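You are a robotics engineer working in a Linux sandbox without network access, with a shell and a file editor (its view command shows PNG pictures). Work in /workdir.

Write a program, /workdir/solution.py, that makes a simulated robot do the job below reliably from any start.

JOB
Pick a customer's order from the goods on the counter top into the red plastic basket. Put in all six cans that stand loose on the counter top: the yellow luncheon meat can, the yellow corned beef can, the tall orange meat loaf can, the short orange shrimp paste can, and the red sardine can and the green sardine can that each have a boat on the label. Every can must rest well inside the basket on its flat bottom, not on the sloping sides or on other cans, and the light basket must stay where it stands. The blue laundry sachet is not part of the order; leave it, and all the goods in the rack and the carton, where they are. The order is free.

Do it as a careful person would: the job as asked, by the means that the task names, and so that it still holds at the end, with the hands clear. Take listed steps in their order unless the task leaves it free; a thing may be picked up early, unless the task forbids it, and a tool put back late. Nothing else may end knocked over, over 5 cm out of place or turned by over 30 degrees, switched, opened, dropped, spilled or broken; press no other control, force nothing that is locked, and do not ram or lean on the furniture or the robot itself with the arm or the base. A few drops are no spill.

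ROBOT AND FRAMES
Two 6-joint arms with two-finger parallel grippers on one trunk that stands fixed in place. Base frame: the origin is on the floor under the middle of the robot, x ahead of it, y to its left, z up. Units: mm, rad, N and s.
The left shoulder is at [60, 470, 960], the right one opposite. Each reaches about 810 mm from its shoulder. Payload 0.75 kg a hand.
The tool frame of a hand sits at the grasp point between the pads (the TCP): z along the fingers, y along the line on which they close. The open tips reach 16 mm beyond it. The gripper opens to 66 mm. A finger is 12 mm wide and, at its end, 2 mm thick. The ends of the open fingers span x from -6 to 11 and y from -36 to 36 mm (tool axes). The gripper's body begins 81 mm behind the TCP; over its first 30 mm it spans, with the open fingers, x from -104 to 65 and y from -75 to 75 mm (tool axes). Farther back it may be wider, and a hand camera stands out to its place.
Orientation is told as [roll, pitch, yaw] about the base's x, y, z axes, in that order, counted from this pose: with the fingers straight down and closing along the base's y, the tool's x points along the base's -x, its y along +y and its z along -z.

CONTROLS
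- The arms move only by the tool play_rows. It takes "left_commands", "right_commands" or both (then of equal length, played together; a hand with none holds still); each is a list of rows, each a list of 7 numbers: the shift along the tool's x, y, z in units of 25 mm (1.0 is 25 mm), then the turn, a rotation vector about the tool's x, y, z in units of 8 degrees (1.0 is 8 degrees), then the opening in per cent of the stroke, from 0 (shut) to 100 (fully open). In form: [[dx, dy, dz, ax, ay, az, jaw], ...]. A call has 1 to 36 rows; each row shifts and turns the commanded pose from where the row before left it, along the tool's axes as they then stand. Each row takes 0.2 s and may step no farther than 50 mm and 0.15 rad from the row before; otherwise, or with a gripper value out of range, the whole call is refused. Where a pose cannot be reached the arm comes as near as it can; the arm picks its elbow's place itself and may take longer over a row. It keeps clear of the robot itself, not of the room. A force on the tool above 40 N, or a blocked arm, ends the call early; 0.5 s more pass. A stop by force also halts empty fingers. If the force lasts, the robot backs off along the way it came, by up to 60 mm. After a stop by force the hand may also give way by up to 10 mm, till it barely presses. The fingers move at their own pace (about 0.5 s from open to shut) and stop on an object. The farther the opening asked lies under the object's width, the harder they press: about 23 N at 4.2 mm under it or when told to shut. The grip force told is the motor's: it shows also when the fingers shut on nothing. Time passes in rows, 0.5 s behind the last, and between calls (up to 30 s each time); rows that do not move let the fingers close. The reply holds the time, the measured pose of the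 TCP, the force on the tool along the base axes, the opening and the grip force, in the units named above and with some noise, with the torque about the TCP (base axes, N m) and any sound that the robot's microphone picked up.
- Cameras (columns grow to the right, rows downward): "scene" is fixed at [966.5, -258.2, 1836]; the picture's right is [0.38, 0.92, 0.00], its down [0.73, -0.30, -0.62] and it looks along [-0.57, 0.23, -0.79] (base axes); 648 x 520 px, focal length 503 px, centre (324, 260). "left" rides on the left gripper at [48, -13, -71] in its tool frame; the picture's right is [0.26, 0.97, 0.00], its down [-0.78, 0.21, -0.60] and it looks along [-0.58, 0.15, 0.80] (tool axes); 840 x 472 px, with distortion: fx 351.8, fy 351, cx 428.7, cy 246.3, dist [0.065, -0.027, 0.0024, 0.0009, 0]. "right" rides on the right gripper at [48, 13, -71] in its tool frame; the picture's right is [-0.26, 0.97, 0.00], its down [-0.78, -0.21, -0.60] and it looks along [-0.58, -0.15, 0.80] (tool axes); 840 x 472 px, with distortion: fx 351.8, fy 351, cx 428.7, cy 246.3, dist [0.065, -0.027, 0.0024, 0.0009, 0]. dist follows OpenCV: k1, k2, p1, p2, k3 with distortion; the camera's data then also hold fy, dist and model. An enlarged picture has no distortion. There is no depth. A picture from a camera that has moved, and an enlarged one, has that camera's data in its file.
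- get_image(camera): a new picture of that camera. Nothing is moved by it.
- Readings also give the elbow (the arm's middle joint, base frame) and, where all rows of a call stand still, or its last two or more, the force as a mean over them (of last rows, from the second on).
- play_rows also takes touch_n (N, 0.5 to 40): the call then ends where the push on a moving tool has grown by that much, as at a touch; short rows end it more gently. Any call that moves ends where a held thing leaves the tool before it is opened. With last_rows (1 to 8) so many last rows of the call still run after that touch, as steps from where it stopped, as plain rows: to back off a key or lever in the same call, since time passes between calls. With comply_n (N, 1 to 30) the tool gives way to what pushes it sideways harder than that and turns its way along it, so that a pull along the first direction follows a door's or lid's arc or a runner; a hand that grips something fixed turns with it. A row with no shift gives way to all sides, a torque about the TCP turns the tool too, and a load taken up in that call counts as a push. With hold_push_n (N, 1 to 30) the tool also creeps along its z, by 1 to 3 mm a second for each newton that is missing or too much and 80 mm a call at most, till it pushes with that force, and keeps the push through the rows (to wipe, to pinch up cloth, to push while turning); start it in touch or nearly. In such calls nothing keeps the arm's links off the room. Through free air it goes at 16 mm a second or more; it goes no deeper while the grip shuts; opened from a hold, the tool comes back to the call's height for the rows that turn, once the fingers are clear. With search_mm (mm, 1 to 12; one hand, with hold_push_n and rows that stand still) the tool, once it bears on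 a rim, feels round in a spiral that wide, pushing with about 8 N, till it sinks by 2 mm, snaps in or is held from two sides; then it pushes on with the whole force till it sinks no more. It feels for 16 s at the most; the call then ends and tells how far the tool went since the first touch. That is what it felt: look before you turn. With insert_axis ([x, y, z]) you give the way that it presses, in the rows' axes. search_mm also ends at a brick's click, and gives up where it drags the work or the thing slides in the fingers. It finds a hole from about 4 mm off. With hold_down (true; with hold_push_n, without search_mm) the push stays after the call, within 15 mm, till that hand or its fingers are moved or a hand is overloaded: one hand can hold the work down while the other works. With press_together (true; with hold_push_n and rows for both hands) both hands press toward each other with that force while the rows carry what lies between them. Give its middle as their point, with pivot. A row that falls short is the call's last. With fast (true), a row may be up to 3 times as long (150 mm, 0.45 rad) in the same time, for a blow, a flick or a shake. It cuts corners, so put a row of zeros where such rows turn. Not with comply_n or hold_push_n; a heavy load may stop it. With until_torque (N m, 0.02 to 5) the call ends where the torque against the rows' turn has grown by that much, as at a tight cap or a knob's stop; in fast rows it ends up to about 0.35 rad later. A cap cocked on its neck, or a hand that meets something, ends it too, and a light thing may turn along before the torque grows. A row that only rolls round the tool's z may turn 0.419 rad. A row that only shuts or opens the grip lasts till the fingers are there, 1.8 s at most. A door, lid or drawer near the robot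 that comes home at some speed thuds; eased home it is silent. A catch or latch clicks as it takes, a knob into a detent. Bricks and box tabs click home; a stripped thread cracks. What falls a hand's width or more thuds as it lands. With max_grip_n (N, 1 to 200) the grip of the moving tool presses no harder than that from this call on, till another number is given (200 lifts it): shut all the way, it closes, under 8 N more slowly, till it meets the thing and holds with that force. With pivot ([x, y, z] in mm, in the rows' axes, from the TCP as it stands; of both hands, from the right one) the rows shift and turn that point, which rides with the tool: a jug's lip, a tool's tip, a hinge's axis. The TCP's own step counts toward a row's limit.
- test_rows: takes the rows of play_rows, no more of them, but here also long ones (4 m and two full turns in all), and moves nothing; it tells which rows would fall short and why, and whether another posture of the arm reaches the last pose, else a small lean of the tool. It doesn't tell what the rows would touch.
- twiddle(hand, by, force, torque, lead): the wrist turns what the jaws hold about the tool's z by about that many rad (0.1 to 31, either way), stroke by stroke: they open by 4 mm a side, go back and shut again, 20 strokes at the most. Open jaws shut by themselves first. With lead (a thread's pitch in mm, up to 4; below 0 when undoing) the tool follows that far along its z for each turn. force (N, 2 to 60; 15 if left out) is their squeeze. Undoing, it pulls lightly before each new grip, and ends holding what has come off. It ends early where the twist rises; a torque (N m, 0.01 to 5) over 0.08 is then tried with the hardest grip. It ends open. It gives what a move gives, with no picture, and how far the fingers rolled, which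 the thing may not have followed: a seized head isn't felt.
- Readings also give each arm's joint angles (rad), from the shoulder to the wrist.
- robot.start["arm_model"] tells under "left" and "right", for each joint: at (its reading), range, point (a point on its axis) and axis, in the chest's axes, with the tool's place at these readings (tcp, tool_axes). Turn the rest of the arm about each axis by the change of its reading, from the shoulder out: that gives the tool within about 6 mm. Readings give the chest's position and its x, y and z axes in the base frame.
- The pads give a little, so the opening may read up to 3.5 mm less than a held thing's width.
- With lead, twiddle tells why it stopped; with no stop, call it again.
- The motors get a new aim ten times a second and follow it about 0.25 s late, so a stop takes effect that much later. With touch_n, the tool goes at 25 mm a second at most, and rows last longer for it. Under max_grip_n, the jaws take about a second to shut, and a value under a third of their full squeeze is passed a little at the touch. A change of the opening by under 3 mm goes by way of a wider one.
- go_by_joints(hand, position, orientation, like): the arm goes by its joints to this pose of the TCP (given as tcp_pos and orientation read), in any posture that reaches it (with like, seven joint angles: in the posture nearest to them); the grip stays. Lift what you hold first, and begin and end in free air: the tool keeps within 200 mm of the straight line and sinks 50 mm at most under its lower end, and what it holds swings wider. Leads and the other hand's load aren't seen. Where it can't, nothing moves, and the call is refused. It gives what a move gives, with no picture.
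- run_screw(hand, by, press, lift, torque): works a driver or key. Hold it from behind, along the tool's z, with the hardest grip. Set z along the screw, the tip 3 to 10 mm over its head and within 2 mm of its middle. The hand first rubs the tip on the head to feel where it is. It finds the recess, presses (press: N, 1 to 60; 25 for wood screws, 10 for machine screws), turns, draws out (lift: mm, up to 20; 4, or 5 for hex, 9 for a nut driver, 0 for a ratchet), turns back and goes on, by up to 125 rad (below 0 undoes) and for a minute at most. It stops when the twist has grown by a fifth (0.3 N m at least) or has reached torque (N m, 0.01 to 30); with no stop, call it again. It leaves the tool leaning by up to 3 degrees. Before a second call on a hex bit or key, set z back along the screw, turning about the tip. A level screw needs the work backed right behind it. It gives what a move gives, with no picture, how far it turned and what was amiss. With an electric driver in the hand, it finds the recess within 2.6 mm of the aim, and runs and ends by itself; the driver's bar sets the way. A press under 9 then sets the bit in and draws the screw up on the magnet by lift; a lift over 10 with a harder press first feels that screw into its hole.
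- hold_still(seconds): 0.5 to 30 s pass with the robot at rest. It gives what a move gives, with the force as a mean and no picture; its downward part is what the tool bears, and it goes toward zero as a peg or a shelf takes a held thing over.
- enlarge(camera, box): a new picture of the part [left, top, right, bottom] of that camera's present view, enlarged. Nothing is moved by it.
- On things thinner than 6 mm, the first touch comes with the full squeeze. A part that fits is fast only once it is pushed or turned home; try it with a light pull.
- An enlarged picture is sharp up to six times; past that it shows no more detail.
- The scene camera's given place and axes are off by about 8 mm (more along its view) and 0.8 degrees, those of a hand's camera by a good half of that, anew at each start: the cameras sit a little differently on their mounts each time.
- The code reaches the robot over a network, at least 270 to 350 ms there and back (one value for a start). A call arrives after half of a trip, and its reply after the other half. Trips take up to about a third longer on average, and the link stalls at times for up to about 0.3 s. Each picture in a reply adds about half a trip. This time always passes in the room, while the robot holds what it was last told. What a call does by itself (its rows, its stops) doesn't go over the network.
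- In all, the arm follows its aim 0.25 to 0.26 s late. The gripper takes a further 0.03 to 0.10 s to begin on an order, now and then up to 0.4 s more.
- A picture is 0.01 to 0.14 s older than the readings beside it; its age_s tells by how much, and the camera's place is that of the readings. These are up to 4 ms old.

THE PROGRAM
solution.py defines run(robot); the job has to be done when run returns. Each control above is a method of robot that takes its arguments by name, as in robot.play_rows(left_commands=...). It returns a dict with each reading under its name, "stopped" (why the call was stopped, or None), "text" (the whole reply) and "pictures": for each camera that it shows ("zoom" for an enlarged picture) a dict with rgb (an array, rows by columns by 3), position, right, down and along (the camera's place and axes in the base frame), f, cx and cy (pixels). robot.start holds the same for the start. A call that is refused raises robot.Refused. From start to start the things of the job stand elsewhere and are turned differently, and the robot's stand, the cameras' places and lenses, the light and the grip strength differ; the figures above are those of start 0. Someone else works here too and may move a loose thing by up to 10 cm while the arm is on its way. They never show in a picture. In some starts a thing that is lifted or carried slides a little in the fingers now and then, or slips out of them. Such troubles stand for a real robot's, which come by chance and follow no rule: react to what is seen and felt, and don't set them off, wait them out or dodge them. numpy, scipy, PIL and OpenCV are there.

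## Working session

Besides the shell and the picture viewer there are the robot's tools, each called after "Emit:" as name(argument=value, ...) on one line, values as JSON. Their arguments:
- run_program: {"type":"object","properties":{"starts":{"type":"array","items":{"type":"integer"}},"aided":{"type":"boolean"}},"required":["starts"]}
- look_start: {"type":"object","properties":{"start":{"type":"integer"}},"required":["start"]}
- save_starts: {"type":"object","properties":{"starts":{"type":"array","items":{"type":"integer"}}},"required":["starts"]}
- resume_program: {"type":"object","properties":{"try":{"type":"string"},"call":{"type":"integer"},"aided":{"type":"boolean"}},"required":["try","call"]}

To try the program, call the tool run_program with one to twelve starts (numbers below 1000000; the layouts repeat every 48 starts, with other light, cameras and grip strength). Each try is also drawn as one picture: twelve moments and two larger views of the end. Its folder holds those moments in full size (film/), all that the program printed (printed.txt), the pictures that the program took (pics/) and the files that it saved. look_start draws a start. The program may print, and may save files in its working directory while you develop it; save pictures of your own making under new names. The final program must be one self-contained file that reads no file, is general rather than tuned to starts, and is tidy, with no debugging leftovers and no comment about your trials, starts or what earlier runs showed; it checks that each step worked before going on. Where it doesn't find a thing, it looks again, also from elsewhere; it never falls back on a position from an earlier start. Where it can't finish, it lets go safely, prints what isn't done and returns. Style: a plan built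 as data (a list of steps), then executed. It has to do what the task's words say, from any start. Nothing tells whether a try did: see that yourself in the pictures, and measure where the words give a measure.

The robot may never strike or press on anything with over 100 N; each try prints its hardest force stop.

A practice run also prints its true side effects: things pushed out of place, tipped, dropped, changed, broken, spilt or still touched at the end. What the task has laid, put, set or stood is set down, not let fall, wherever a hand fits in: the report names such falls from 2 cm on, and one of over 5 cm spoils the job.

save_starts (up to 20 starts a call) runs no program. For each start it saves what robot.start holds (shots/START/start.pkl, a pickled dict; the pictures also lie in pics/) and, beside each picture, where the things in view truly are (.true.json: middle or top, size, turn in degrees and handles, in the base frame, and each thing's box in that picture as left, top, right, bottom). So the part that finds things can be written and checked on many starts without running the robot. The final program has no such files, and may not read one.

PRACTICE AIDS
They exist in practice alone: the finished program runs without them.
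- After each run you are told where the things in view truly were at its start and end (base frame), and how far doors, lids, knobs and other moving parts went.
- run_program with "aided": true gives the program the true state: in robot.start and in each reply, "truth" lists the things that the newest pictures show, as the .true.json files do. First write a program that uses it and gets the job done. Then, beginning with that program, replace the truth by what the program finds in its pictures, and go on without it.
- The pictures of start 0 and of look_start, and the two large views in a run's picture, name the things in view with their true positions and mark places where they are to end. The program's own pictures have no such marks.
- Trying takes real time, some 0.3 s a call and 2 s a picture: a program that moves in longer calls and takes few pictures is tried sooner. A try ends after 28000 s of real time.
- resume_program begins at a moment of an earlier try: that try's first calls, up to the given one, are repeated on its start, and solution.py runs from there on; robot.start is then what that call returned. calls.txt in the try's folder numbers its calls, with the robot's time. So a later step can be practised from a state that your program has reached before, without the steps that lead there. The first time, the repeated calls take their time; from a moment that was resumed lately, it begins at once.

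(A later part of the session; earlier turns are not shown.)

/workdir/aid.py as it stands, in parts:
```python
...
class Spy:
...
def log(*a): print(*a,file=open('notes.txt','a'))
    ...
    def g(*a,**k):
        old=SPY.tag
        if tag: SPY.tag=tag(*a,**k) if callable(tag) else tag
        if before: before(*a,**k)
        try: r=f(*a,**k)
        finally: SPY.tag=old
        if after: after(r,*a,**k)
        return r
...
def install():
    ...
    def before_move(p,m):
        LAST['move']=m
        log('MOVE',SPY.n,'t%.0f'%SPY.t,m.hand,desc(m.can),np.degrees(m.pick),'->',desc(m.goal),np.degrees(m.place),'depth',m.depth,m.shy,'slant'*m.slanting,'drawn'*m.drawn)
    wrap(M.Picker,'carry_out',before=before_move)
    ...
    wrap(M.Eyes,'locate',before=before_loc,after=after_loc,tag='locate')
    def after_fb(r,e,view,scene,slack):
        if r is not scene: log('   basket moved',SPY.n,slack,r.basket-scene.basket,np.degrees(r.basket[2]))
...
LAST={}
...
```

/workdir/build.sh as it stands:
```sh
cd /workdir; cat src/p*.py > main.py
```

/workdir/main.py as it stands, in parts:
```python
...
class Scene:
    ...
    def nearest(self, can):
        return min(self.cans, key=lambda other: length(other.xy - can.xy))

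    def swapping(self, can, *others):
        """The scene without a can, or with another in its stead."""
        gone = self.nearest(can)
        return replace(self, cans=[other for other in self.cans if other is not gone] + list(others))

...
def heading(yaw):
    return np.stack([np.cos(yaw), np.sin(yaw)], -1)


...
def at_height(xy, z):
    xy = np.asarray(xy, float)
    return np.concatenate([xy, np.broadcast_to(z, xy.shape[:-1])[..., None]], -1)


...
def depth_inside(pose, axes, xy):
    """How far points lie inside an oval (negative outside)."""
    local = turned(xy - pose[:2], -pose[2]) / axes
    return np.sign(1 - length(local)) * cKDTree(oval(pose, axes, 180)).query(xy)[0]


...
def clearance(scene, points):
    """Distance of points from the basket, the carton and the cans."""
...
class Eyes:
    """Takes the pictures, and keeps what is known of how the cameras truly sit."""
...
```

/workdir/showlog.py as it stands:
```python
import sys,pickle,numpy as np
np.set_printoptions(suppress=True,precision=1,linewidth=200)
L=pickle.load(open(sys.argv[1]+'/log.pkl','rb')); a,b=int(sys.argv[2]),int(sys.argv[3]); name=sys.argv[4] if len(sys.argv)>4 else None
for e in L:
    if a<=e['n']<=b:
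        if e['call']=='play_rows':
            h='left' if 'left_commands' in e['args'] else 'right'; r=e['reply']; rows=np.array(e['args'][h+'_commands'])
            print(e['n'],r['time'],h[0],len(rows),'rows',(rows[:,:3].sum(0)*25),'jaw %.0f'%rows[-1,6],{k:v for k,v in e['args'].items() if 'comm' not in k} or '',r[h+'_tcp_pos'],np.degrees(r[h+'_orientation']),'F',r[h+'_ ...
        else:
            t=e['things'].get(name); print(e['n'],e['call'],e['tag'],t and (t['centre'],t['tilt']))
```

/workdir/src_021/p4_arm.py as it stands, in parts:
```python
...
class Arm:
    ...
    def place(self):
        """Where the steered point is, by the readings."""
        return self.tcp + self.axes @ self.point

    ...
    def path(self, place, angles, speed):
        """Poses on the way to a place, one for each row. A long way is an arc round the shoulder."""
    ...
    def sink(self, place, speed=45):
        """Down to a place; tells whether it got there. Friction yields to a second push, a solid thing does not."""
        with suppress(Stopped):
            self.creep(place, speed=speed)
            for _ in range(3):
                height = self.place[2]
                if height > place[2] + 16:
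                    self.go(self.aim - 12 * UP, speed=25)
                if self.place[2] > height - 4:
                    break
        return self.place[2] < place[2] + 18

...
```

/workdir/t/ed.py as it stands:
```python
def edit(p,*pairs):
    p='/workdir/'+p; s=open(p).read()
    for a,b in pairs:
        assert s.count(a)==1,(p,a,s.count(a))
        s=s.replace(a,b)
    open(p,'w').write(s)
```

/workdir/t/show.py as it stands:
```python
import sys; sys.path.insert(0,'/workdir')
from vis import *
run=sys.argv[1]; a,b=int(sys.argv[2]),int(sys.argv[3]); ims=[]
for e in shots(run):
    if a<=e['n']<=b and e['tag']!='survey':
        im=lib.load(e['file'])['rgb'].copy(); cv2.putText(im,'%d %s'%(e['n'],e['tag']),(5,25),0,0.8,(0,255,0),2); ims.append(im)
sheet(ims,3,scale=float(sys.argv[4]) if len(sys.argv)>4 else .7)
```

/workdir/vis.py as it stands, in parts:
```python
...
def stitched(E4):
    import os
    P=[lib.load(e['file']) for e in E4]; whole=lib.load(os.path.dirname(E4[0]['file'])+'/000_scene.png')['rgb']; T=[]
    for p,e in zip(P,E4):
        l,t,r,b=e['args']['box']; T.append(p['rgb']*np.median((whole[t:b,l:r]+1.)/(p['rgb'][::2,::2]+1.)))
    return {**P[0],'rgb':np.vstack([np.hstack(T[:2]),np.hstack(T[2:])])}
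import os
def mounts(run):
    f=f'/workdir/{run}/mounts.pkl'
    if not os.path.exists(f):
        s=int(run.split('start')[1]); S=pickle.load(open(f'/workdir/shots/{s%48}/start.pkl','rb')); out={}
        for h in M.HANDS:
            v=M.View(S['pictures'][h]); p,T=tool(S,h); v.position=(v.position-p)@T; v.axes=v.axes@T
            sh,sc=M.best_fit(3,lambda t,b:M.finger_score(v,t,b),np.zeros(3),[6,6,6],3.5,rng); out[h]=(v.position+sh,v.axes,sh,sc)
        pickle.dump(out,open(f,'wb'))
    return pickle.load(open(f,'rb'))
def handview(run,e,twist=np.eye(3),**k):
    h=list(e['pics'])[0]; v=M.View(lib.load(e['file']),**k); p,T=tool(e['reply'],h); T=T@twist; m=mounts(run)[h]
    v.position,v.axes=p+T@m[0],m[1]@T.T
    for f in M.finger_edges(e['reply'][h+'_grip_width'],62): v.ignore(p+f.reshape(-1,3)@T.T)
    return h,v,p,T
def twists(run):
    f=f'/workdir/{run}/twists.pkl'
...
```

```bash
cd /workdir/t && cat > e1.py <<'E'
from ed import edit
edit('src/p4_arm.py',('return self.place[2] < place[2] + 18','return self.place[2] < place[2] + 21'))
edit('aid.py',
('''        LAST['move']=m
''','''        LAST['move']=m; k=LAST['k']=LAST.get('k',-1)+1
        if INJECT: inject(p,m,k)
'''),
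('''LAST={}
''','''LAST={}
import os
INJECT=os.path.exists('/workdir/inject.on')
RNG=np.random.default_rng()
def inject(p,m,k):
    sc=p.scene; c=sc.nearest(m.can); rest=sc.swapping(c)
    def free(far):
        D=far*M.heading(RNG.uniform(0,7,40)); g=M.clearance(rest,M.at_height(c.xy+D,M.RIM_Z))
        ok=(g>55)&(M.depth_inside(sc.basket,M.RIM_AXES,c.xy+D)<0)
        return D[ok.argmax()] if ok.any() else D[g.argmax()]
    if k in(0,2,6) and not c.in_basket:
        d=free({0:RNG.uniform(50,100),2:RNG.uniform(15,45),6:RNG.uniform(25,70)}[k]); xy=c.xy+d; c.xy=xy; m.can=M.replace(m.can,xy=xy); log('## INJECT can belief',d)
    if k in(4,8):
        LAST['late']=free(RNG.uniform(15,60))
    if k==5:
        d=RNG.uniform(20,80)*M.heading(RNG.uniform(0,7)); log('## INJECT basket belief',d)
        sc.basket=sc.basket+np.r_[d,0]
        for o in sc.cans:
            if o.in_basket: o.xy=o.xy+d
        if m.goal.in_basket: m.goal=M.replace(m.goal,xy=m.goal.xy+d)
'''),
('''    def after_fb(''','''    _loc=M.Eyes.locate
    def late(e,arm,can,lid,axis,doubt,least=0.36):
        l,a=_loc(e,arm,can,lid,axis,doubt,least)
        if doubt==11 and 'late' in LAST:
            d=LAST.pop('late'); l=l+np.r_[d,0]; log('## INJECT late',d)
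        return l,a
    M.Eyes.locate=late
    def after_fb('''))
E
python e1.py && cd .. && sh build.sh && touch inject.on && cat solution.py
```

```text
import sys
sys.path.insert(0,'/workdir')
from aid import run
```

Emit:
run_program(starts=[32,28,50,55,57], aided=true)

```text
start 32: the program ran to its end; ended at 1014 s after 452 calls; force stops 0; side effects: none; picture: runs/025_start32/film.png
truly, at the start (base frame, mm): shrimp paste can middle [568.0, -317.0, 947.0], turned 31.0 degrees; plastic basket middle [439.0, 0.0, 963.0], turned -90.0 degrees; luncheon meat can middle [411.0, 191.0, 964.0], turned -42.0 degrees; boat-label sardine can middle [409.0, -317.0, 964.0], turned -126.0 degrees; boat-label sardine can middle [470.0, 334.0, 964.0], turned -84.0 degrees; corned beef can middle [414.0, 418.0, 964.0], turned 132.0 degrees; meat loaf can middle [447.0, -406.0, 964.0], turned 152.0 degrees; red basket handle middle [375.0, 0.0, 1010.0], turned to -0.0 degrees (shut 0.0, open 180.0)
truly, at the end (base frame, mm): shrimp paste can middle [491.0, 15.0, 950.0], turned 98.0 degrees; plastic basket middle [441.0, 0.0, 963.0], turned -90.0 degrees; luncheon meat can middle [425.0, -11.0, 967.0], turned -66.0 degrees; boat-label sardine can middle [442.0, 88.0, 967.0], turned -148.0 degrees; boat-label sardine can middle [391.0, 44.0, 967.0], turned -84.0 degrees; corned beef can middle [482.0, -44.0, 967.0], turned 93.0 degrees; meat loaf can middle [424.0, -77.0, 967.0], turned -158.0 degrees; red basket handle middle [376.0, 1.0, 1010.0], turned to -0.0 degrees (shut 0.0, open 180.0)
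truly, parts that move: red basket handle turns from 0 (shut) to 180 (open) degrees: -0 at the start, -0 to -0 on the way, -0 at the end; cloth drawer slides from 0 (shut) to 280 (open) mm: 0 at the start, 0 to 0 on the way, 0 at the end; sardine carton right flap turns from 0 (shut) to 194 (open) degrees: 186 at the start, 186 to 186 on the way, 186 at the end; sardine carton front flap turns from 0 (shut) to 252 (open) degrees: 248 at the start, 248 to 248 on the way, 248 at the end; card drawer slides from 0 (shut) to 280 (open) mm: 0 at the start, 0 to 0 on the way, 0 at the end; sardine carton left flap turns from 0 (shut) to 194 (open) degrees: 186 at the start, 186 to 186 on the way, 186 at the end
Trouble: the short can has been moved.
Trouble: the can slipped out of the fingers.
Trouble: the short can has been moved.
Trouble: the basket has been moved.
Trouble: the yellow can landed on something.
Trouble: the can slipped out of the fingers.

start 28: the program ran to its end; ended at 1463 s after 615 calls; force stops 0; side effects: none; picture: runs/025_start28/film.png
truly, at the start (base frame, mm): shrimp paste can middle [653.0, -92.0, 947.0], turned 32.0 degrees; plastic basket middle [449.0, 90.0, 963.0], turned -8.0 degrees; luncheon meat can middle [369.0, 376.0, 964.0], turned 178.0 degrees; boat-label sardine can middle [388.0, -240.0, 964.0], turned 18.0 degrees; boat-label sardine can middle [607.0, 273.0, 964.0], turned 122.0 degrees; corned beef can middle [373.0, 460.0, 964.0], turned 32.0 degrees; meat loaf can middle [503.0, -312.0, 964.0], turned -76.0 degrees; red basket handle middle [440.0, 26.0, 1010.0], turned to -0.0 degrees (shut 0.0, open 180.0); cloth drawer middle [398.0, -41.0, 848.0], slid to 0.0 (shut 0.0, open 280.0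); price card middle [580.0, -250.0, 920.0], turned -82.0 degrees
truly, at the end (base frame, mm): shrimp paste can middle [478.0, 40.0, 950.0], turned -30.0 degrees; plastic basket middle [447.0, 86.0, 963.0], turned -7.0 degrees; luncheon meat can middle [419.0, 135.0, 967.0], turned -27.0 degrees; boat-label sardine can middle [535.0, 79.0, 967.0], turned 73.0 degrees; boat-label sardine can middle [477.0, 124.0, 967.0], turned 119.0 degrees; corned beef can middle [357.0, 106.0, 967.0], turned 12.0 degrees; meat loaf can middle [411.0, 59.0, 967.0], turned -37.0 degrees; red basket handle middle [440.0, 22.0, 1010.0], turned to -0.0 degrees (shut 0.0, open 180.0)
truly, parts that move: red basket handle turns from 0 (shut) to 180 (open) degrees: -0 at the start, -0 to -0 on the way, -0 at the end; cloth drawer slides from 0 (shut) to 280 (open) mm: 0 at the start, 0 to 0 on the way, 0 at the end; sardine carton right flap turns from 0 (shut) to 194 (open) degrees: 186 at the start, 185.4 to 186 on the way, 185.4 at the end; sardine carton front flap turns from 0 (shut) to 252 (open) degrees: 248 at the start, 248 to 248 on the way, 248 at the end; sardine carton left flap turns from 0 (shut) to 194 (open) degrees: 186 at the start, 186 to 186 on the way, 186 at the end
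Trouble: the red can has been moved.
Trouble: the can slipped out of the fingers.
Trouble: the basket has been moved.
Trouble: the left hand does not see the yellow can.
Trouble: the can slipped out of the fingers.
Trouble: the can slipped out of the fingers.
Trouble: the can slipped out of the fingers.

start 50: the program ran to its end; ended at 653 s after 309 calls; force stops 6, the hardest at 40 N; side effects: none; picture: runs/025_start50/film.png
truly, at the start (base frame, mm): shrimp paste can middle [577.0, -196.0, 947.0], turned 118.0 degrees; plastic basket middle [417.0, -14.0, 963.0], turned -89.0 degrees; luncheon meat can middle [520.0, 180.0, 964.0], turned 170.0 degrees; boat-label sardine can middle [485.0, -317.0, 964.0], turned 175.0 degrees; boat-label sardine can middle [579.0, 264.0, 964.0], turned 4.0 degrees; corned beef can middle [541.0, 373.0, 964.0], turned 142.0 degrees; meat loaf can middle [405.0, -393.0, 964.0], turned 134.0 degrees; card drawer middle [498.0, 382.0, 848.0], slid to 0.0 (shut 0.0, open 280.0); sardine carton front flap middle [643.0, 350.0, 983.0], turned to 248.0 degrees (shut 0.0, open 252.0); fish-label sardine can middle [698.0, 437.0, 968.0], turned -92.0 degrees
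truly, at the end (base frame, mm): shrimp paste can middle [464.0, 0.0, 950.0], turned 118.0 degrees; plastic basket middle [418.0, -13.0, 963.0], turned -89.0 degrees; luncheon meat can middle [459.0, -65.0, 967.0], turned 150.0 degrees; boat-label sardine can middle [399.0, -81.0, 967.0], turned -153.0 degrees; boat-label sardine can middle [380.0, -19.0, 967.0], turned -87.0 degrees; corned beef can middle [381.0, 50.0, 967.0], turned 72.0 degrees; meat loaf can middle [446.0, 55.0, 967.0], turned -176.0 degrees; red basket handle middle [354.0, -14.0, 1010.0], turned to -0.0 degrees (shut 0.0, open 180.0)
truly, parts that move: card drawer slides from 0 (shut) to 280 (open) mm: 0 at the start, 0 to 0 on the way, 0 at the end; sardine carton front flap turns from 0 (shut) to 252 (open) degrees: 248 at the start, 248 to 248 on the way, 248 at the end; red basket handle turns from 0 (shut) to 180 (open) degrees: -0 at the start, -0 to -0 on the way, -0 at the end; cloth drawer slides from 0 (shut) to 280 (open) mm: 0 at the start, 0 to 0 on the way, 0 at the end; sardine carton right flap turns from 0 (shut) to 194 (open) degrees: 186 at the start, 186 to 186 on the way, 186 at the end; sardine carton left flap turns from 0 (shut) to 194 (open) degrees: 186 at the start, 186 to 186 on the way, 186 at the end
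Trouble: the short can has been moved.
Trouble: the green can landed on something.
Trouble: the basket has been moved.
Trouble: the green can has been moved.
Trouble: the left hand does not see the yellow can.

start 55: the program ran to its end; ended at 1874 s after 837 calls; force stops 0; side effects: none; picture: runs/025_start55/film.png
truly, at the start (base frame, mm): shrimp paste can middle [564.0, -255.0, 947.0], turned 117.0 degrees; plastic basket middle [503.0, -25.0, 963.0], turned -95.0 degrees; luncheon meat can middle [279.0, 253.0, 964.0], turned 128.0 degrees; boat-label sardine can middle [341.0, -335.0, 964.0], turned 178.0 degrees; boat-label sardine can middle [573.0, 189.0, 964.0], turned -139.0 degrees; corned beef can middle [381.0, 425.0, 964.0], turned -86.0 degrees; meat loaf can middle [462.0, -291.0, 964.0], turned 176.0 degrees; red basket handle middle [439.0, -20.0, 1010.0], turned to -0.0 degrees (shut 0.0, open 180.0); sardine carton front flap middle [544.0, 400.0, 983.0], turned to 248.0 degrees (shut 0.0, open 252.0); fish-label sardine can middle [598.0, 487.0, 968.0], turned -92.0 degrees; cloth drawer middle [398.0, -141.0, 848.0], slid to 0.0 (shut 0.0, open 280.0); sardine carton left flap middle [655.0, 570.0, 1017.0], turned to 186.0 degrees (shut 0.0, open 194.0); fish-label sardine can middle [655.0, 487.0, 968.0], turned -163.0 degrees; fish-label sardine can middle [655.0, 429.0, 968.0], turned 19.0 degrees; fish-label sardine can middle [655.0, 371.0, 968.0], turned 2.0 degrees; sardine carton middle [655.0, 400.0, 970.0], turned -90.0 degrees
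truly, at the end (base frame, mm): shrimp paste can middle [505.0, 69.0, 950.0], turned 83.0 degrees; plastic basket middle [501.0, -22.0, 963.0], turned -94.0 degrees; luncheon meat can middle [472.0, -37.0, 967.0], turned 165.0 degrees; boat-label sardine can middle [474.0, 25.0, 967.0], turned -67.0 degrees; boat-label sardine can middle [548.0, -17.0, 967.0], turned -157.0 degrees; corned beef can middle [530.0, -88.0, 967.0], turned 107.0 degrees; meat loaf can middle [473.0, -100.0, 967.0], turned -153.0 degrees; cloth drawer middle [398.0, -141.0, 848.0], slid to 0.0 (shut 0.0, open 280.0); card drawer middle [398.0, 432.0, 848.0], slid to 0.0 (shut 0.0, open 280.0); red basket handle middle [437.0, -18.0, 1010.0], turned to -0.0 degrees (shut 0.0, open 180.0)
truly, parts that move: red basket handle turns from 0 (shut) to 180 (open) degrees: -0 at the start, -0 to -0 on the way, -0 at the end; sardine carton front flap turns from 0 (shut) to 252 (open) degrees: 248 at the start, 248 to 248 on the way, 248 at the end; cloth drawer slides from 0 (shut) to 280 (open) mm: 0 at the start, 0 to 0 on the way, 0 at the end; sardine carton left flap turns from 0 (shut) to 194 (open) degrees: 186 at the start, 186 to 186 on the way, 186 at the end; sardine carton right flap turns from 0 (shut) to 194 (open) degrees: 186 at the start, 186 to 186 on the way, 186 at the end; card drawer slides from 0 (shut) to 280 (open) mm: 0 at the start, 0 to 0 on the way, 0 at the end
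Trouble: the left hand does not see the red can.
Trouble: the right hand does not see the green can.
Trouble: the basket has been moved.
Trouble: the yellow can has been moved.
Trouble: the right hand does not see the yellow can.
Trouble: the red can landed on something.
Trouble: the red can landed on something.
Trouble: the yellow can landed on something.
Trouble: the yellow can landed on something.
Trouble: the green can landed on something.
Trouble: the green can landed on something.
Trouble: the green can landed on something.

start 57: the program ran to its end; ended at 614 s after 292 calls; force stops 0; side effects: none; picture: runs/025_start57/film.png
truly, at the start (base frame, mm): shrimp paste can middle [543.0, -225.0, 947.0], turned -43.0 degrees; plastic basket middle [510.0, 63.0, 963.0], turned 180.0 degrees; luncheon meat can middle [409.0, 240.0, 964.0], turned 94.0 degrees; boat-label sardine can middle [416.0, -275.0, 964.0], turned -14.0 degrees; boat-label sardine can middle [524.0, 221.0, 964.0], turned -96.0 degrees; corned beef can middle [390.0, 332.0, 964.0], turned 134.0 degrees; meat loaf can middle [493.0, -433.0, 964.0], turned -24.0 degrees; card drawer middle [498.0, 432.0, 848.0], slid to 0.0 (shut 0.0, open 280.0); red basket handle middle [510.0, 127.0, 1010.0], turned to -0.0 degrees (shut 0.0, open 180.0); sardine carton front flap middle [643.0, 400.0, 983.0], turned to 248.0 degrees (shut 0.0, open 252.0); cloth drawer middle [498.0, -141.0, 848.0], slid to 0.0 (shut 0.0, open 280.0)
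truly, at the end (base frame, mm): shrimp paste can middle [544.0, 22.0, 950.0], turned -54.0 degrees; plastic basket middle [511.0, 67.0, 963.0], turned -180.0 degrees; luncheon meat can middle [430.0, 86.0, 967.0], turned 95.0 degrees; boat-label sardine can middle [468.0, 32.0, 967.0], turned 28.0 degrees; boat-label sardine can middle [560.0, 106.0, 967.0], turned -4.0 degrees; corned beef can middle [598.0, 66.0, 967.0], turned 167.0 degrees; meat loaf can middle [503.0, 107.0, 967.0], turned 49.0 degrees
truly, parts that move: card drawer slides from 0 (shut) to 280 (open) mm: 0 at the start, 0 to 0 on the way, 0 at the end; red basket handle turns from 0 (shut) to 180 (open) degrees: -0 at the start, -0 to -0 on the way, -0 at the end; sardine carton front flap turns from 0 (shut) to 252 (open) degrees: 248 at the start, 248 to 248 on the way, 248 at the end; cloth drawer slides from 0 (shut) to 280 (open) mm: 0 at the start, 0 to 0 on the way, 0 at the end; sardine carton right flap turns from 0 (shut) to 194 (open) degrees: 186 at the start, 186 to 186 on the way, 186 at the end; sardine carton left flap turns from 0 (shut) to 194 (open) degrees: 186 at the start, 186 to 186 on the way, 186 at the end
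Trouble: the short can has been moved.
Trouble: the basket has been moved.
Trouble: the left hand does not see the red can.
```

```bash
cd /workdir && rm inject.on; grep -v '^   lo\|^PLAN\|shut\|look_at' runs/025_start55/notes.txt | cut -c1-190 | sed -n 1,200p | grep -v SURVEY | head -70
```

```text
FIX 20 basket [502.6 -29. ] 268 (array([503., -25.]), -95.0) carton [656.  399.8] [655. 400.] sachet [730.2 -52.7] shift [  2.6 -25.5 -16.1] drift {'left': array([-4.9,  0.9,  0. ]), 'right'
## INJECT can belief [-91.  -20.2]
MOVE 33 t77 left red[478, 167] [-5. 63. -0.] -> red[505, 193] [-5. 63. -0.] depth 30.0 0.0 slant drawn
!! 40 Trouble: the left hand does not see the red can.
MOVE 50 t134 left red[569, 188] [-5. 63. -0.] -> red[505, 193] [-5. 63. -0.] depth 30.0 0.0 slant drawn
   open 67 place [495.6 188.9 917.7] err [ 1.5 -1.1  1.8] F [ 12.7 -11.   -4.5]
## INJECT can belief [20.3 20.8]
MOVE 78 t214 right short[586, -240] [100.  53.   0.] -> short[536, 40]P [70. 53.  0.] depth 14.0 0.0  
   open 102 place [530.8  43.6 916.1] err [-0.7 -0.   4.1] F [6.7 4.5 6.3]
MOVE 112 t281 left yellow[268, 258] [-60.  53.   0.] -> yellow[554, -23]P [-30.  53.   0.] depth 14.0 0.0  
   open 134 place [554.9 -17.8 931. ] err [ 3.6 -4.5 12.7] F [ 11.5 -15.9  11.7]
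MOVE 148 t360 right green[347, -342] [20. 28.  0.] -> green[533, -92]P [20. 28.  0.] depth 14.0 0.0  
## INJECT late [ 50.5 -24.9]
!! 155 Trouble: the right hand does not see the green can.
## INJECT basket belief [21.1 53.2]
MOVE 172 t427 right green[340, -342] [80. 28.  0.] -> green[554, -39]P [20. 28.  0.] depth 14.0 0.0  
   basket moved 175 14 [-22.4 -52.1  -0. ] 267.9683795417478
!! 175 Trouble: the basket has been moved.
   basket moved 182 5 [-22.  -52.9  -0. ] 267.92267812415804
## INJECT can belief [37.3 50.8]
MOVE 190 t480 left yellow[407, 486] [-10.  28.   0.] -> yellow[320, 55] [-60.  28.   0.] depth 14.0 0.0  
!! 193 Trouble: the yellow can has been moved.
MOVE 212 t547 left yellow[370, 436] [30. 28.  0.] -> yellow[320, 55] [-60.  28.   0.] depth 14.0 0.0  
   open 229 place [312.4  53.3 925. ] err [ 0.4 -4.9 14.3] F [ 0.  -2.6 14.9]
MOVE 248 t637 right yellow[316, 51] [60. 28.  0.] -> yellow[532, -92]P [20. 28.  0.] depth 14.0 0.0  
## INJECT late [44.5 15.9]
!! 255 Trouble: the right hand does not see the yellow can.
MOVE 276 t709 right yellow[317, 50] [100.  28.   0.] -> yellow[532, -92]P [20. 28.  0.] depth 14.0 0.0  
   open 298 place [535.1 -91.4 923.3] err [ 0.2 -1.5  5.1] F [18.3 16.2  7.7]
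MOVE 321 t816 right green[336, -340] [-30.  28.   0.] -> green[487, -26]P [30. 28.  0.] depth 14.0 0.0  
   open 343 place [495.  -28.1 919.8] err [-1.1  0.6  4. ] F [21.8 25.6  7.1]
MOVE 362 t901 left red[506, 193] [-20.  20.   0.] -> red[472, 37]P [-40.  20.   0.] depth 14.0 0.0  
!! 380 Trouble: the red can landed on something.
   open 387 place [511.1 188.4 923.3] err [ 2.1 -0.8  7.8] F [ 9.  -5.8 16.7]
MOVE 405 t988 left red[507, 194] [-20.  20.   0.] -> red[472, 37]P [-40.  20.   0.] depth 14.0 0.0  
!! 423 Trouble: the red can landed on something.
   open 430 place [511.7 190.  923.7] err [1.9 1.5 3.3] F [10.3 -6.  13.4]
MOVE 448 t1082 right yellow[542, -4]B [20. 44. -0.] -> yellow[350, -215] [40. 44.  0.] depth 18.0 8.0 slant 
   open 478 place [ 357.5 -212.6  916.4] err [-1.   1.1  4.2] F [-0.9  0.7  8.5]
MOVE 497 t1200 right green[464, -53]B [35. 26.  0.] -> green[320, -110] [40. 26. -0.] depth 18.0 0.0 slant 
   open 516 place [ 328.1 -108.2  919.4] err [1.  1.8 6.5] F [ 1.2  2.8 10.7]
MOVE 527 t1269 left red[507, 196] [-30.  47.   0.] -> red[550, -23]P [-50.  47.   0.] depth 14.0 0.0  
   open 549 place [548.7 -23.5 931. ] err [ 3.2 -3.4 12.9] F [ 10.4 -10.    8.9]
MOVE 559 t1328 right yellow[358, -220] [40. 41.  0.] -> yellow[472, 37]P [80. 41.  0.] depth 14.0 0.0  
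!! 580 Trouble: the yellow can landed on something.
   open 587 place [ 362.1 -212.2  916.8] err [0.4 0.2 7.9] F [-0.1 -1.7 11.5]
MOVE 597 t1396 right yellow[362, -218] [40. 35.  0.] -> yellow[472, 34]P [70. 35.  0.] depth 14.0 0.0  
!! 618 Trouble: the yellow can landed on something.
   open 625 place [ 366.  -211.4  916.4] err [1.6 3.  7.1] F [2.2 2.2 9.6]
MOVE 635 t1474 left green[322, -112] [-70.  35.   0.] -> green[478, 22]P [-10.  35.   0.] depth 14.0 0.0  
!! 654 Trouble: the green can landed on something.
   open 661 place [ 316.7 -113.8  926. ] err [0.5 0.9 3.8] F [  6.  -11.9  11.7]
MOVE 672 t1549 right yellow[366, -217] [40. 28.  0.] -> yellow[475, -41]P [20. 28.  0.] depth 14.0 0.0  
   open 694 place [481.5 -39.2 923. ] err [0.4 0.8 5. ] F [12.8 17.2 12.4]
MOVE 704 t1613 left green[324, -113] [-70.  28.   0.] -> green[472, 22]P [-70.  28.   0.] depth 14.0 0.0  
!! 722 Trouble: the green can landed on something.
   open 729 place [ 319.3 -116.2  927.6] err [ 0.6 -0.7  5.1] F [  9.8 -20.3  16.3]
MOVE 739 t1678 right orange[466, -298] [20. 10.  0.] -> orange[472, -104]P [50. 10.  0.] depth 14.0 0.0  
   open 759 place [ 477.5 -102.8  922.1] err [-0.   0.2  9.1] F [20.9 18.4 10.6]
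MOVE 770 t1737 left green[316, -90] [-70.  28.   0.] -> green[466, 25]P [-30.  28.   0.] depth 14.0 0.0  
!! 788 Trouble: the green can landed on something.
   open 795 place [310.6 -90.1 924.2] err [0.9 0.7 2.8] F [ 13.6 -25.9   4.2]
MOVE 805 t1808 left green[319, -89] [-70.  28.   0.] -> green[472, 22]P [-70.  28.   0.] depth 14.0 0.0  
   open 825 place [473.7  20.4 932.1] err [ 5.2 -3.7 23.4] F [ 13.3 -10.3  20. ]
   STOP 826 None [('left hand out of reach, approached as far as the arm can', "row 1 (row 1: the arm can't take that pose from this posture; short by 0.0 mm and 0.07 rad)")]
END t1871 calls 837 cpu 719 [('short', 4.9, 0, 923.0), ('yellow', 34.7, 0, 923.0), ('green', 17.2, 0, 923.0), ('red', 24.1, 0, 923.0), ('yellow', 11.6, 0, 923.0), ('orange', 8.2, 0, 923.0)]
```

```bash
cd /workdir && for s in 28 32; do grep -B7 'slipped\|landed' runs/025_start$s/notes.txt | grep -v SURVEY | cut -c1-175; done
```

```text
MOVE 69 t195 right short[680, -73] [30. 53.  0.] -> short[365, -125] [20. 53.  0.] depth 14.0 0.0  
   loc 71 d11 clear 0.72 moved [-22.  -20.4  -4. ] lid-tcp [ 143.4   -6.5 -133.1] err [-0.9  0.9 -1.9] ('seen-true', array([ 5., -1., -4.]))
   loc 76 d7 clear 0.78 moved [-1.  -4.8  2.5] lid-tcp [  9.5  -3.5 -24.7] err [-0.1 -1.1 -2.6] ('seen-true', array([ 4.3, -5.9, -1.5]))
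   loc 78 d4 clear 0.78 moved [ 0.5  0.7 -1.2] lid-tcp [ 14.1  -2.7 -32.7] err [-2.   1.5 -0.1] ('seen-true', array([ 4.8, -5.2, -2.6]))
   loc 80 d4 clear 0.71 moved [ 0.  -0.7  1.3] lid-tcp [-0.7 -0.3 19.2] err [-1.7  1.3 -4. ] ('seen-true', array([ 4.4, -6.1, -1.3]))
   shut 81 w 52.1 F [-4.7 -2.1  1.2]
   STOP 82 stopped in row 8 (right hand): the held thing left the tool; the commanded pose is now the measured one []
!! 83 Trouble: the can slipped out of the fingers.
--
MOVE 258 t634 left yellow[371, 372] [10. 41.  0.] -> yellow[531, 71]P [-10.  41.   0.] depth 14.0 0.0  
   loc 260 d11 clear 0.62 moved [3.9 3.1 0.5] lid-tcp [ 89.4   6.2 -98.7] err [-2.3 -1.4  1.7] ('seen-true', array([ 5.8, -1.1,  0.2]))
   loc 265 d7 clear 0.74 moved [-3.6 -8.2  6.1] lid-tcp [  6.5  -5.  -24.3] err [-1.8 -0.6  1.9] ('seen-true', array([  3.3, -10.4,   6.4]))
   loc 267 d4 clear 0.72 moved [0.  0.1 0.4] lid-tcp [  8.6  -1.1 -28.7] err [-0.5  1.3  1.2] ('seen-true', array([  4.2, -10.1,   6.8]))
   loc 269 d4 clear 0.77 moved [-2.5 -0.1 -1. ] lid-tcp [-2.6  1.9 12.4] err [-0.7  0.   1.8] ('seen-true', array([  1.9, -10.4,   5.9]))
   shut 270 w 52.7 F [-2.1 -1.3  4.2]
   STOP 271 stopped in row 7 (left hand): the held thing left the tool; the commanded pose is now the measured one []
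!! 272 Trouble: the can slipped out of the fingers.
--
PLAN 323 cpu347 [('l', 'yellow', 'yellow[531, 68]P'), ('r', 'green', 'green[423, 131]P'), ('l', 'yellow', 'yellow[486, 116]P'), ('r', 'orange', 'orange[411, 44]P'), ('l', 'red
MOVE 323 t800 left yellow[446, -113] [-30.  53.   0.] -> yellow[531, 68]P [-10.  53.   0.] depth 14.0 0.0  
   loc 325 d11 clear 0.67 moved [-1.4 -6.   0.5] lid-tcp [143.4  -2.9 -96.8] err [-1.8 -0.1 -0.2] ('seen-true', array([ -2.4, -11.4,   0.3]))
   loc 330 d7 clear 0.73 moved [-5.8 -0.5  7.6] lid-tcp [ 11.4  -0.6 -20.6] err [-2.5 -0.7 -2.9] ('seen-true', array([ -7. , -13.4,   8. ]))
   loc 332 d4 clear 0.70 moved [-0.   0.4 -0.7] lid-tcp [-1.2 -0.3 17.7] err [-1.8 -0.2 -7.3] ('seen-true', array([ -7.2, -12.3,   7.3]))
   shut 333 w 52.4 F [  3.3 -12.2   6.9]
   STOP 334 stopped in row 7 (left hand): the held thing left the tool; the commanded pose is now the measured one []
!! 335 Trouble: the can slipped out of the fingers.
--
MOVE 382 t959 right green[386, -245] [30. 28.  0.] -> green[380, -125] [50. 28.  0.] depth 14.0 0.0  
   loc 384 d11 clear 0.66 moved [ 3.4  6.2 -3.4] lid-tcp [  93.1    1.8 -102.3] err [-2.3  0.   1.4] ('seen-true', array([ 1.5,  2. , -3.6]))
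   loc 389 d7 clear 0.73 moved [-0.1 -3.4  2.7] lid-tcp [  6.   -3.  -28.2] err [-0.7 -0.9  0.6] ('seen-true', array([ 1.3, -2.1, -0.9]))
   loc 391 d4 clear 0.72 moved [ 0.   0.1 -1.8] lid-tcp [  7.3  -0.7 -32.8] err [-1.  -0.2  1.2] ('seen-true', array([ 1.1, -2.2, -2.7]))
   loc 393 d4 clear 0.70 moved [-0.5 -0.6  1.5] lid-tcp [-0.4 -0.  16.6] err [-1.2 -0.4  0.1] ('seen-true', array([ 1.2, -2.4, -1.3]))
   shut 394 w 52.5 F [ 0.6 -0.4  6.2]
   STOP 395 stopped in row 7 (right hand): the held thing left the tool; the commanded pose is now the measured one []
!! 396 Trouble: the can slipped out of the fingers.
PLAN 47 cpu74 [('r', 'short', 'short[484, 21]P'), ('l', 'yellow', 'yellow[481, -45]P'), ('r', 'green', 'green[457, 81]P'), ('r', 'orange', 'orange[424, -75]P'), ('l', 'red', '
MOVE 47 t122 right short[569, -324] [-30.  41.   0.] -> short[484, 21]P [30. 41.  0.] depth 14.0 0.0  
   loc 49 d11 clear 0.71 moved [-0.4  8.5 -1.5] lid-tcp [ 110.7    9.5 -134.2] err [-1.4 -1.7  1.7] ('seen-true', array([ 1.2,  1. , -1.5]))
   loc 54 d7 clear 0.71 moved [0.8 4.9 5.9] lid-tcp [  9.9   3.5 -25.1] err [-0.7  1.  -1.3] ('seen-true', array([2.9, 6. , 4.4]))
   loc 56 d4 clear 0.76 moved [-0.3 -0.4 -0.2] lid-tcp [  7.7  -0.2 -29.4] err [ 1.  -0.7 -1.8] ('seen-true', array([2.4, 5.8, 4.2]))
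   loc 58 d4 clear 0.74 moved [-1.9  0.6  0. ] lid-tcp [ 0.5 -1.6 14.5] err [-0.9  1.5 -2.3] ('seen-true', array([0.8, 6.3, 4.2]))
   shut 59 w 52.5 F [-2.7 -0.9  5.4]
!! 60 Trouble: the can slipped out of the fingers.
--
   loc 258 d7 clear 0.68 moved [ 24.5 -26.2   4.2] lid-tcp [ 43.    0.7 -26.3] err [-1.4  0.1  1.1] ('seen-true', array([1.8, 1.8, 2.9]))
   loc 260 d4 clear 0.71 moved [-0.3 -1.2 -1.6] lid-tcp [  8.2  -2.8 -32.4] err [-0.3  1.8  1.5] ('seen-true', array([1.3, 0.7, 1.3]))
   loc 262 d4 clear 0.66 moved [0.2 0.  0.2] lid-tcp [  7.4   0.1 -29. ] err [-0.3  2.2  0.2] ('seen-true', array([1.9, 0.5, 1.5]))
   loc 264 d4 clear 0.79 moved [ 0.2  1.8 -0.1] lid-tcp [-1.2  1.  13.6] err [-0.1  2.8  0.4] ('seen-true', array([2.1, 2.4, 1.3]))
   shut 265 w 52.4 F [-0.4  2.5  6. ]
   load 267 clear 0.80 foot moved [-0.  -0.3 -0.9] axis [0.4 0.1 0. ]  err [-0.7  1.6  3. ] w 52.4 ('true-read', array([-0. , -0.7, -0.7]), 'tilt', 1)
   load 269 clear 0.73 foot moved [ 0.5 -0.  -4.8] axis [0.4 0.3 0.1] TAKEN err [-2.2 -0.   1.8] w 52.4 ('true-read', array([-7.2, -7.4,  5.5]), 'tilt', 13)
!! 274 Trouble: the yellow can landed on something.
--
MOVE 363 t853 left yellow[411, 190] [-40.  28.   0.] -> yellow[425, -8]P [-60.  28.   0.] depth 14.0 0.0  
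   loc 365 d11 clear 0.62 moved [-2.8  4.6  1.1] lid-tcp [ 82.3   2.  -97.3] err [-2.   1.4  0.9] ('seen-true', array([-3.8,  1.6,  0.9]))
   loc 369 d7 clear 0.71 moved [ 5.7  0.6 -0.6] lid-tcp [  9.9   4.2 -32.1] err [-2.2  0.4  1.1] ('seen-true', array([0.4, 3.2, 0.2]))
   loc 371 d4 clear 0.73 moved [-0.6  0.1 -0.9] lid-tcp [  6.6  -0.8 -30.7] err [-1.8  0.8  0.5] ('seen-true', array([-0.5,  3.4, -0.7]))
   loc 373 d4 clear 0.72 moved [1.2 0.6 0.5] lid-tcp [-0.1 -0.8 15.4] err [ 0.1  2.1 -0.3] ('seen-true', array([ 1.1,  3.9, -0.2]))
   shut 374 w 52.6 F [ 3.  -2.5  9.9]
   STOP 375 stopped in row 7 (left hand): the held thing left the tool; the commanded pose is now the measured one []
!! 376 Trouble: the can slipped out of the fingers.
```

```bash
cd /workdir && awk '/^MOVE 321/,/^MOVE 448/' runs/025_start55/notes.txt | grep -v '^   loc' | cut -c1-210; python showlog.py runs/025_start55 374 382 | cut -c1-200; python t/show.py runs/025_start55 374 384 0.6
```

```text
MOVE 321 t816 right green[336, -340] [-30.  28.   0.] -> green[487, -26]P [30. 28.  0.] depth 14.0 0.0  
   shut 333 w 52.5 F [3.5 2.9 0.2]
   load 335 clear 0.64 foot moved [-0.9 -2.4  1.4] axis [ 0.1  1.1 -0. ]  err [1.1 0.1 0.6] w 52.5 ('true-read', array([-10.7,   7.5,  -0.3]), 'tilt', 1)
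   load 337 clear 0.62 foot moved [ 0.5 -0.  -3.5] axis [0.3 0.5 0.1]  err [-1.5 -3.2 -1.3] w 52.5 ('true-read', array([-14. ,  -3.7,   2.7]), 'tilt', 12)
   load 342 clear 0.72 foot moved [-1.5 -2.3  1.8] axis [0.2 1.2 0. ]  err [-1.5  1.7  1.2] w 52.5 ('true-read', array([-7.1, -0.5,  3.6]), 'tilt', 2)
   open 343 place [495.  -28.1 919.8] err [-1.1  0.6  4. ] F [21.8 25.6  7.1]
  look_at 354 [501.8 -28.6] None
  look_at 358 [316.4  51. ] None
SURVEY 362 t901 cpu380 green[487, -27]P e3; yellow[533, -92]P e4; red[506, 193] e5; orange[466, -298] e8; yellow[557, -27]P e44; short[535, 41]P e37 | scores [0.97, 0.96, 0.89, 0.8, 0.65, 0.63]
MOVE 362 t901 left red[506, 193] [-20.  20.   0.] -> red[472, 37]P [-40.  20.   0.] depth 14.0 0.0  
   shut 371 w 53.1 F [-2.1  1.   5.7]
   load 373 clear 0.75 foot moved [ 1.5  0.6 -0.9] axis [-0.3 -0.3 -0. ]  err [ 0.  -0.3  1.4] w 53.1 ('true-read', array([ 0.8,  4.9, -4.4]), 'tilt', 1)
   load 375 clear 0.76 foot moved [ 1.7  0.1 -0.9] axis [-0.3 -0.3 -0. ]  err [ 0.2  0.5 -1.1] w 53.1 ('true-read', array([ 0.5,  7.1, -5.1]), 'tilt', 5)
!! 380 Trouble: the red can landed on something.
   load 384 clear 0.76 foot moved [0.6 2.3 0.1] axis [ 0.2 -1.7 -0. ]  err [ 0.3 -1.6 -3.6] w 53.0 ('true-read', array([ -19.3, -214.9, -110.1]), 'tilt', 0)
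   load 386 clear 0.77 foot moved [0.6 2.3 0.3] axis [ 0.2 -1.8 -0. ]  err [-0.  -0.7  2.5] w 53.0 ('true-read', array([ -18.7, -217.4,  -22.8]), 'tilt', 0)
   open 387 place [511.1 188.4 923.3] err [ 2.1 -0.8  7.8] F [ 9.  -5.8 16.7]
  look_at 397 [501.8 -28.6] None
  look_at 401 [316.4  51. ] None
SURVEY 405 t988 cpu405 green[487, -27]P e223; yellow[533, -92]P e4; red[507, 194] e223; orange[466, -298] e8; yellow[557, -27]P e44; short[535, 41]P e36 | scores [0.97, 0.94, 0.9, 0.8, 0.73, 0.63]
PLAN 405 cpu413 [('l', 'red', 'red[472, 37]P'), ('r', 'orange', 'orange[466, -86]P')]
MOVE 405 t988 left red[507, 194] [-20.  20.   0.] -> red[472, 37]P [-40.  20.   0.] depth 14.0 0.0  
   shut 414 w 52.8 F [-4.   1.4  3.7]
   load 416 clear 0.76 foot moved [ 1.6  0.1 -1.2] axis [-0.5  0.3 -0. ]  err [0.6 0.8 2.6] w 52.8 ('true-read', array([ -21.9, -217.7, -117. ]), 'tilt', 0)
   load 418 clear 0.76 foot moved [ 1.9 -0.4 -1.2] axis [-0.5  0.1 -0. ]  err [-0.7  2.  -3.9] w 52.8 ('true-read', array([  25.7,  -69.5, -110.2]), 'tilt', 0)
!! 423 Trouble: the red can landed on something.
   load 427 clear 0.80 foot moved [0.5 2.4 0.6] axis [-0.  -2.1 -0. ]  err [-1.9  0.9 -0.2] w 53.1 ('true-read', array([ 1.7,  4.6, -3.6]), 'tilt', 3)
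   load 429 clear 0.75 foot moved [0.5 2.4 0.6] axis [-0.  -2.1 -0. ]  err [-0.6  1.1 -2.3] w 53.1 ('true-read', array([ 1.5,  5.2, -2.8]), 'tilt', 3)
   open 430 place [511.7 190.  923.7] err [1.9 1.5 3.3] F [10.3 -6.  13.4]
  look_at 440 [501.8 -28.6] None
  look_at 444 [316.4  51. ] None
SURVEY 448 t1082 cpu440 green[487, -27]P e3; yellow[533, -92]P e4; red[507, 196] e5; orange[466, -298] e8; short[535, 41]P e36; yellow[542, -4]B e16 | scores [0.97, 0.96, 0.91, 0.8, 0.63, 0.55]
PLAN 448 cpu452 [('r', 'yellow', 'yellow[559, -20]P'), ('l', 'red', 'red[472, 34]P'), ('r', 'orange', 'orange[466, -86]P')]
PLAN 448 cpu452 [('r', 'yellow', 'yellow[350, -215]'), ('r', 'yellow', 'yellow[559, -20]P'), ('l', 'red', 'red[472, 34]P'), ('r', 'orange', 'orange[466, -86]P')]
MOVE 448 t1082 right yellow[542, -4]B [20. 44. -0.] -> yellow[350, -215] [40. 44.  0.] depth 18.0 8.0 slant 
374 926.4 l 8 rows [ -19.6 -150.5   12.3] jaw 0  [459.9, 45.3, 1111.5] [ -0.9 -27.2 -38.6] F [-1.3, 2.0, 0.2] 53.1 
375 get_image load None
376 get_image  None
377 932.3 l 2 rows [ 8.1 -0.1 20.1] jaw 0  [459.9, 42.7, 1094.0] [ -1.  -25.1 -38.7] F [-2.1, 2.6, 0.2] 53.1 
378 934.0 l 4 rows [ 7.5  2.  29.7] jaw 0  [465.7, 40.1, 1062.4] [ -0.9 -21.3 -38.7] F [-19.6, 21.7, -14.3] 53.1 
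379 936.0 l 6 rows [11.6  0.8 19.7] jaw 0  [465.0, 40.4, 1056.3] [ -1.4 -25.4 -38.9] F [11.3, -14.3, 21.4] 53.1 
380 937.4 l 3 rows [ 4.4  0.2 11.2] jaw 0  [464.8, 39.9, 1055.7] [ -1.6 -26.6 -38.9] F [8.1, -12.1, 25.7] 53.0 
381 939.1 l 4 rows [-16.6  -1.1 -32.4] jaw 0  [465.3, 38.8, 1064.0] [ -0.9 -21.9 -38.7] F [-20.7, 22.0, -13.5] 53.0 
382 940.5 l 3 rows [-17.2  -0.2 -72.1] jaw 0  [461.9, 43.1, 1109.2] [ -1.  -26.9 -38.6] F [2.7, -2.6, -8.1] 53.0 
```

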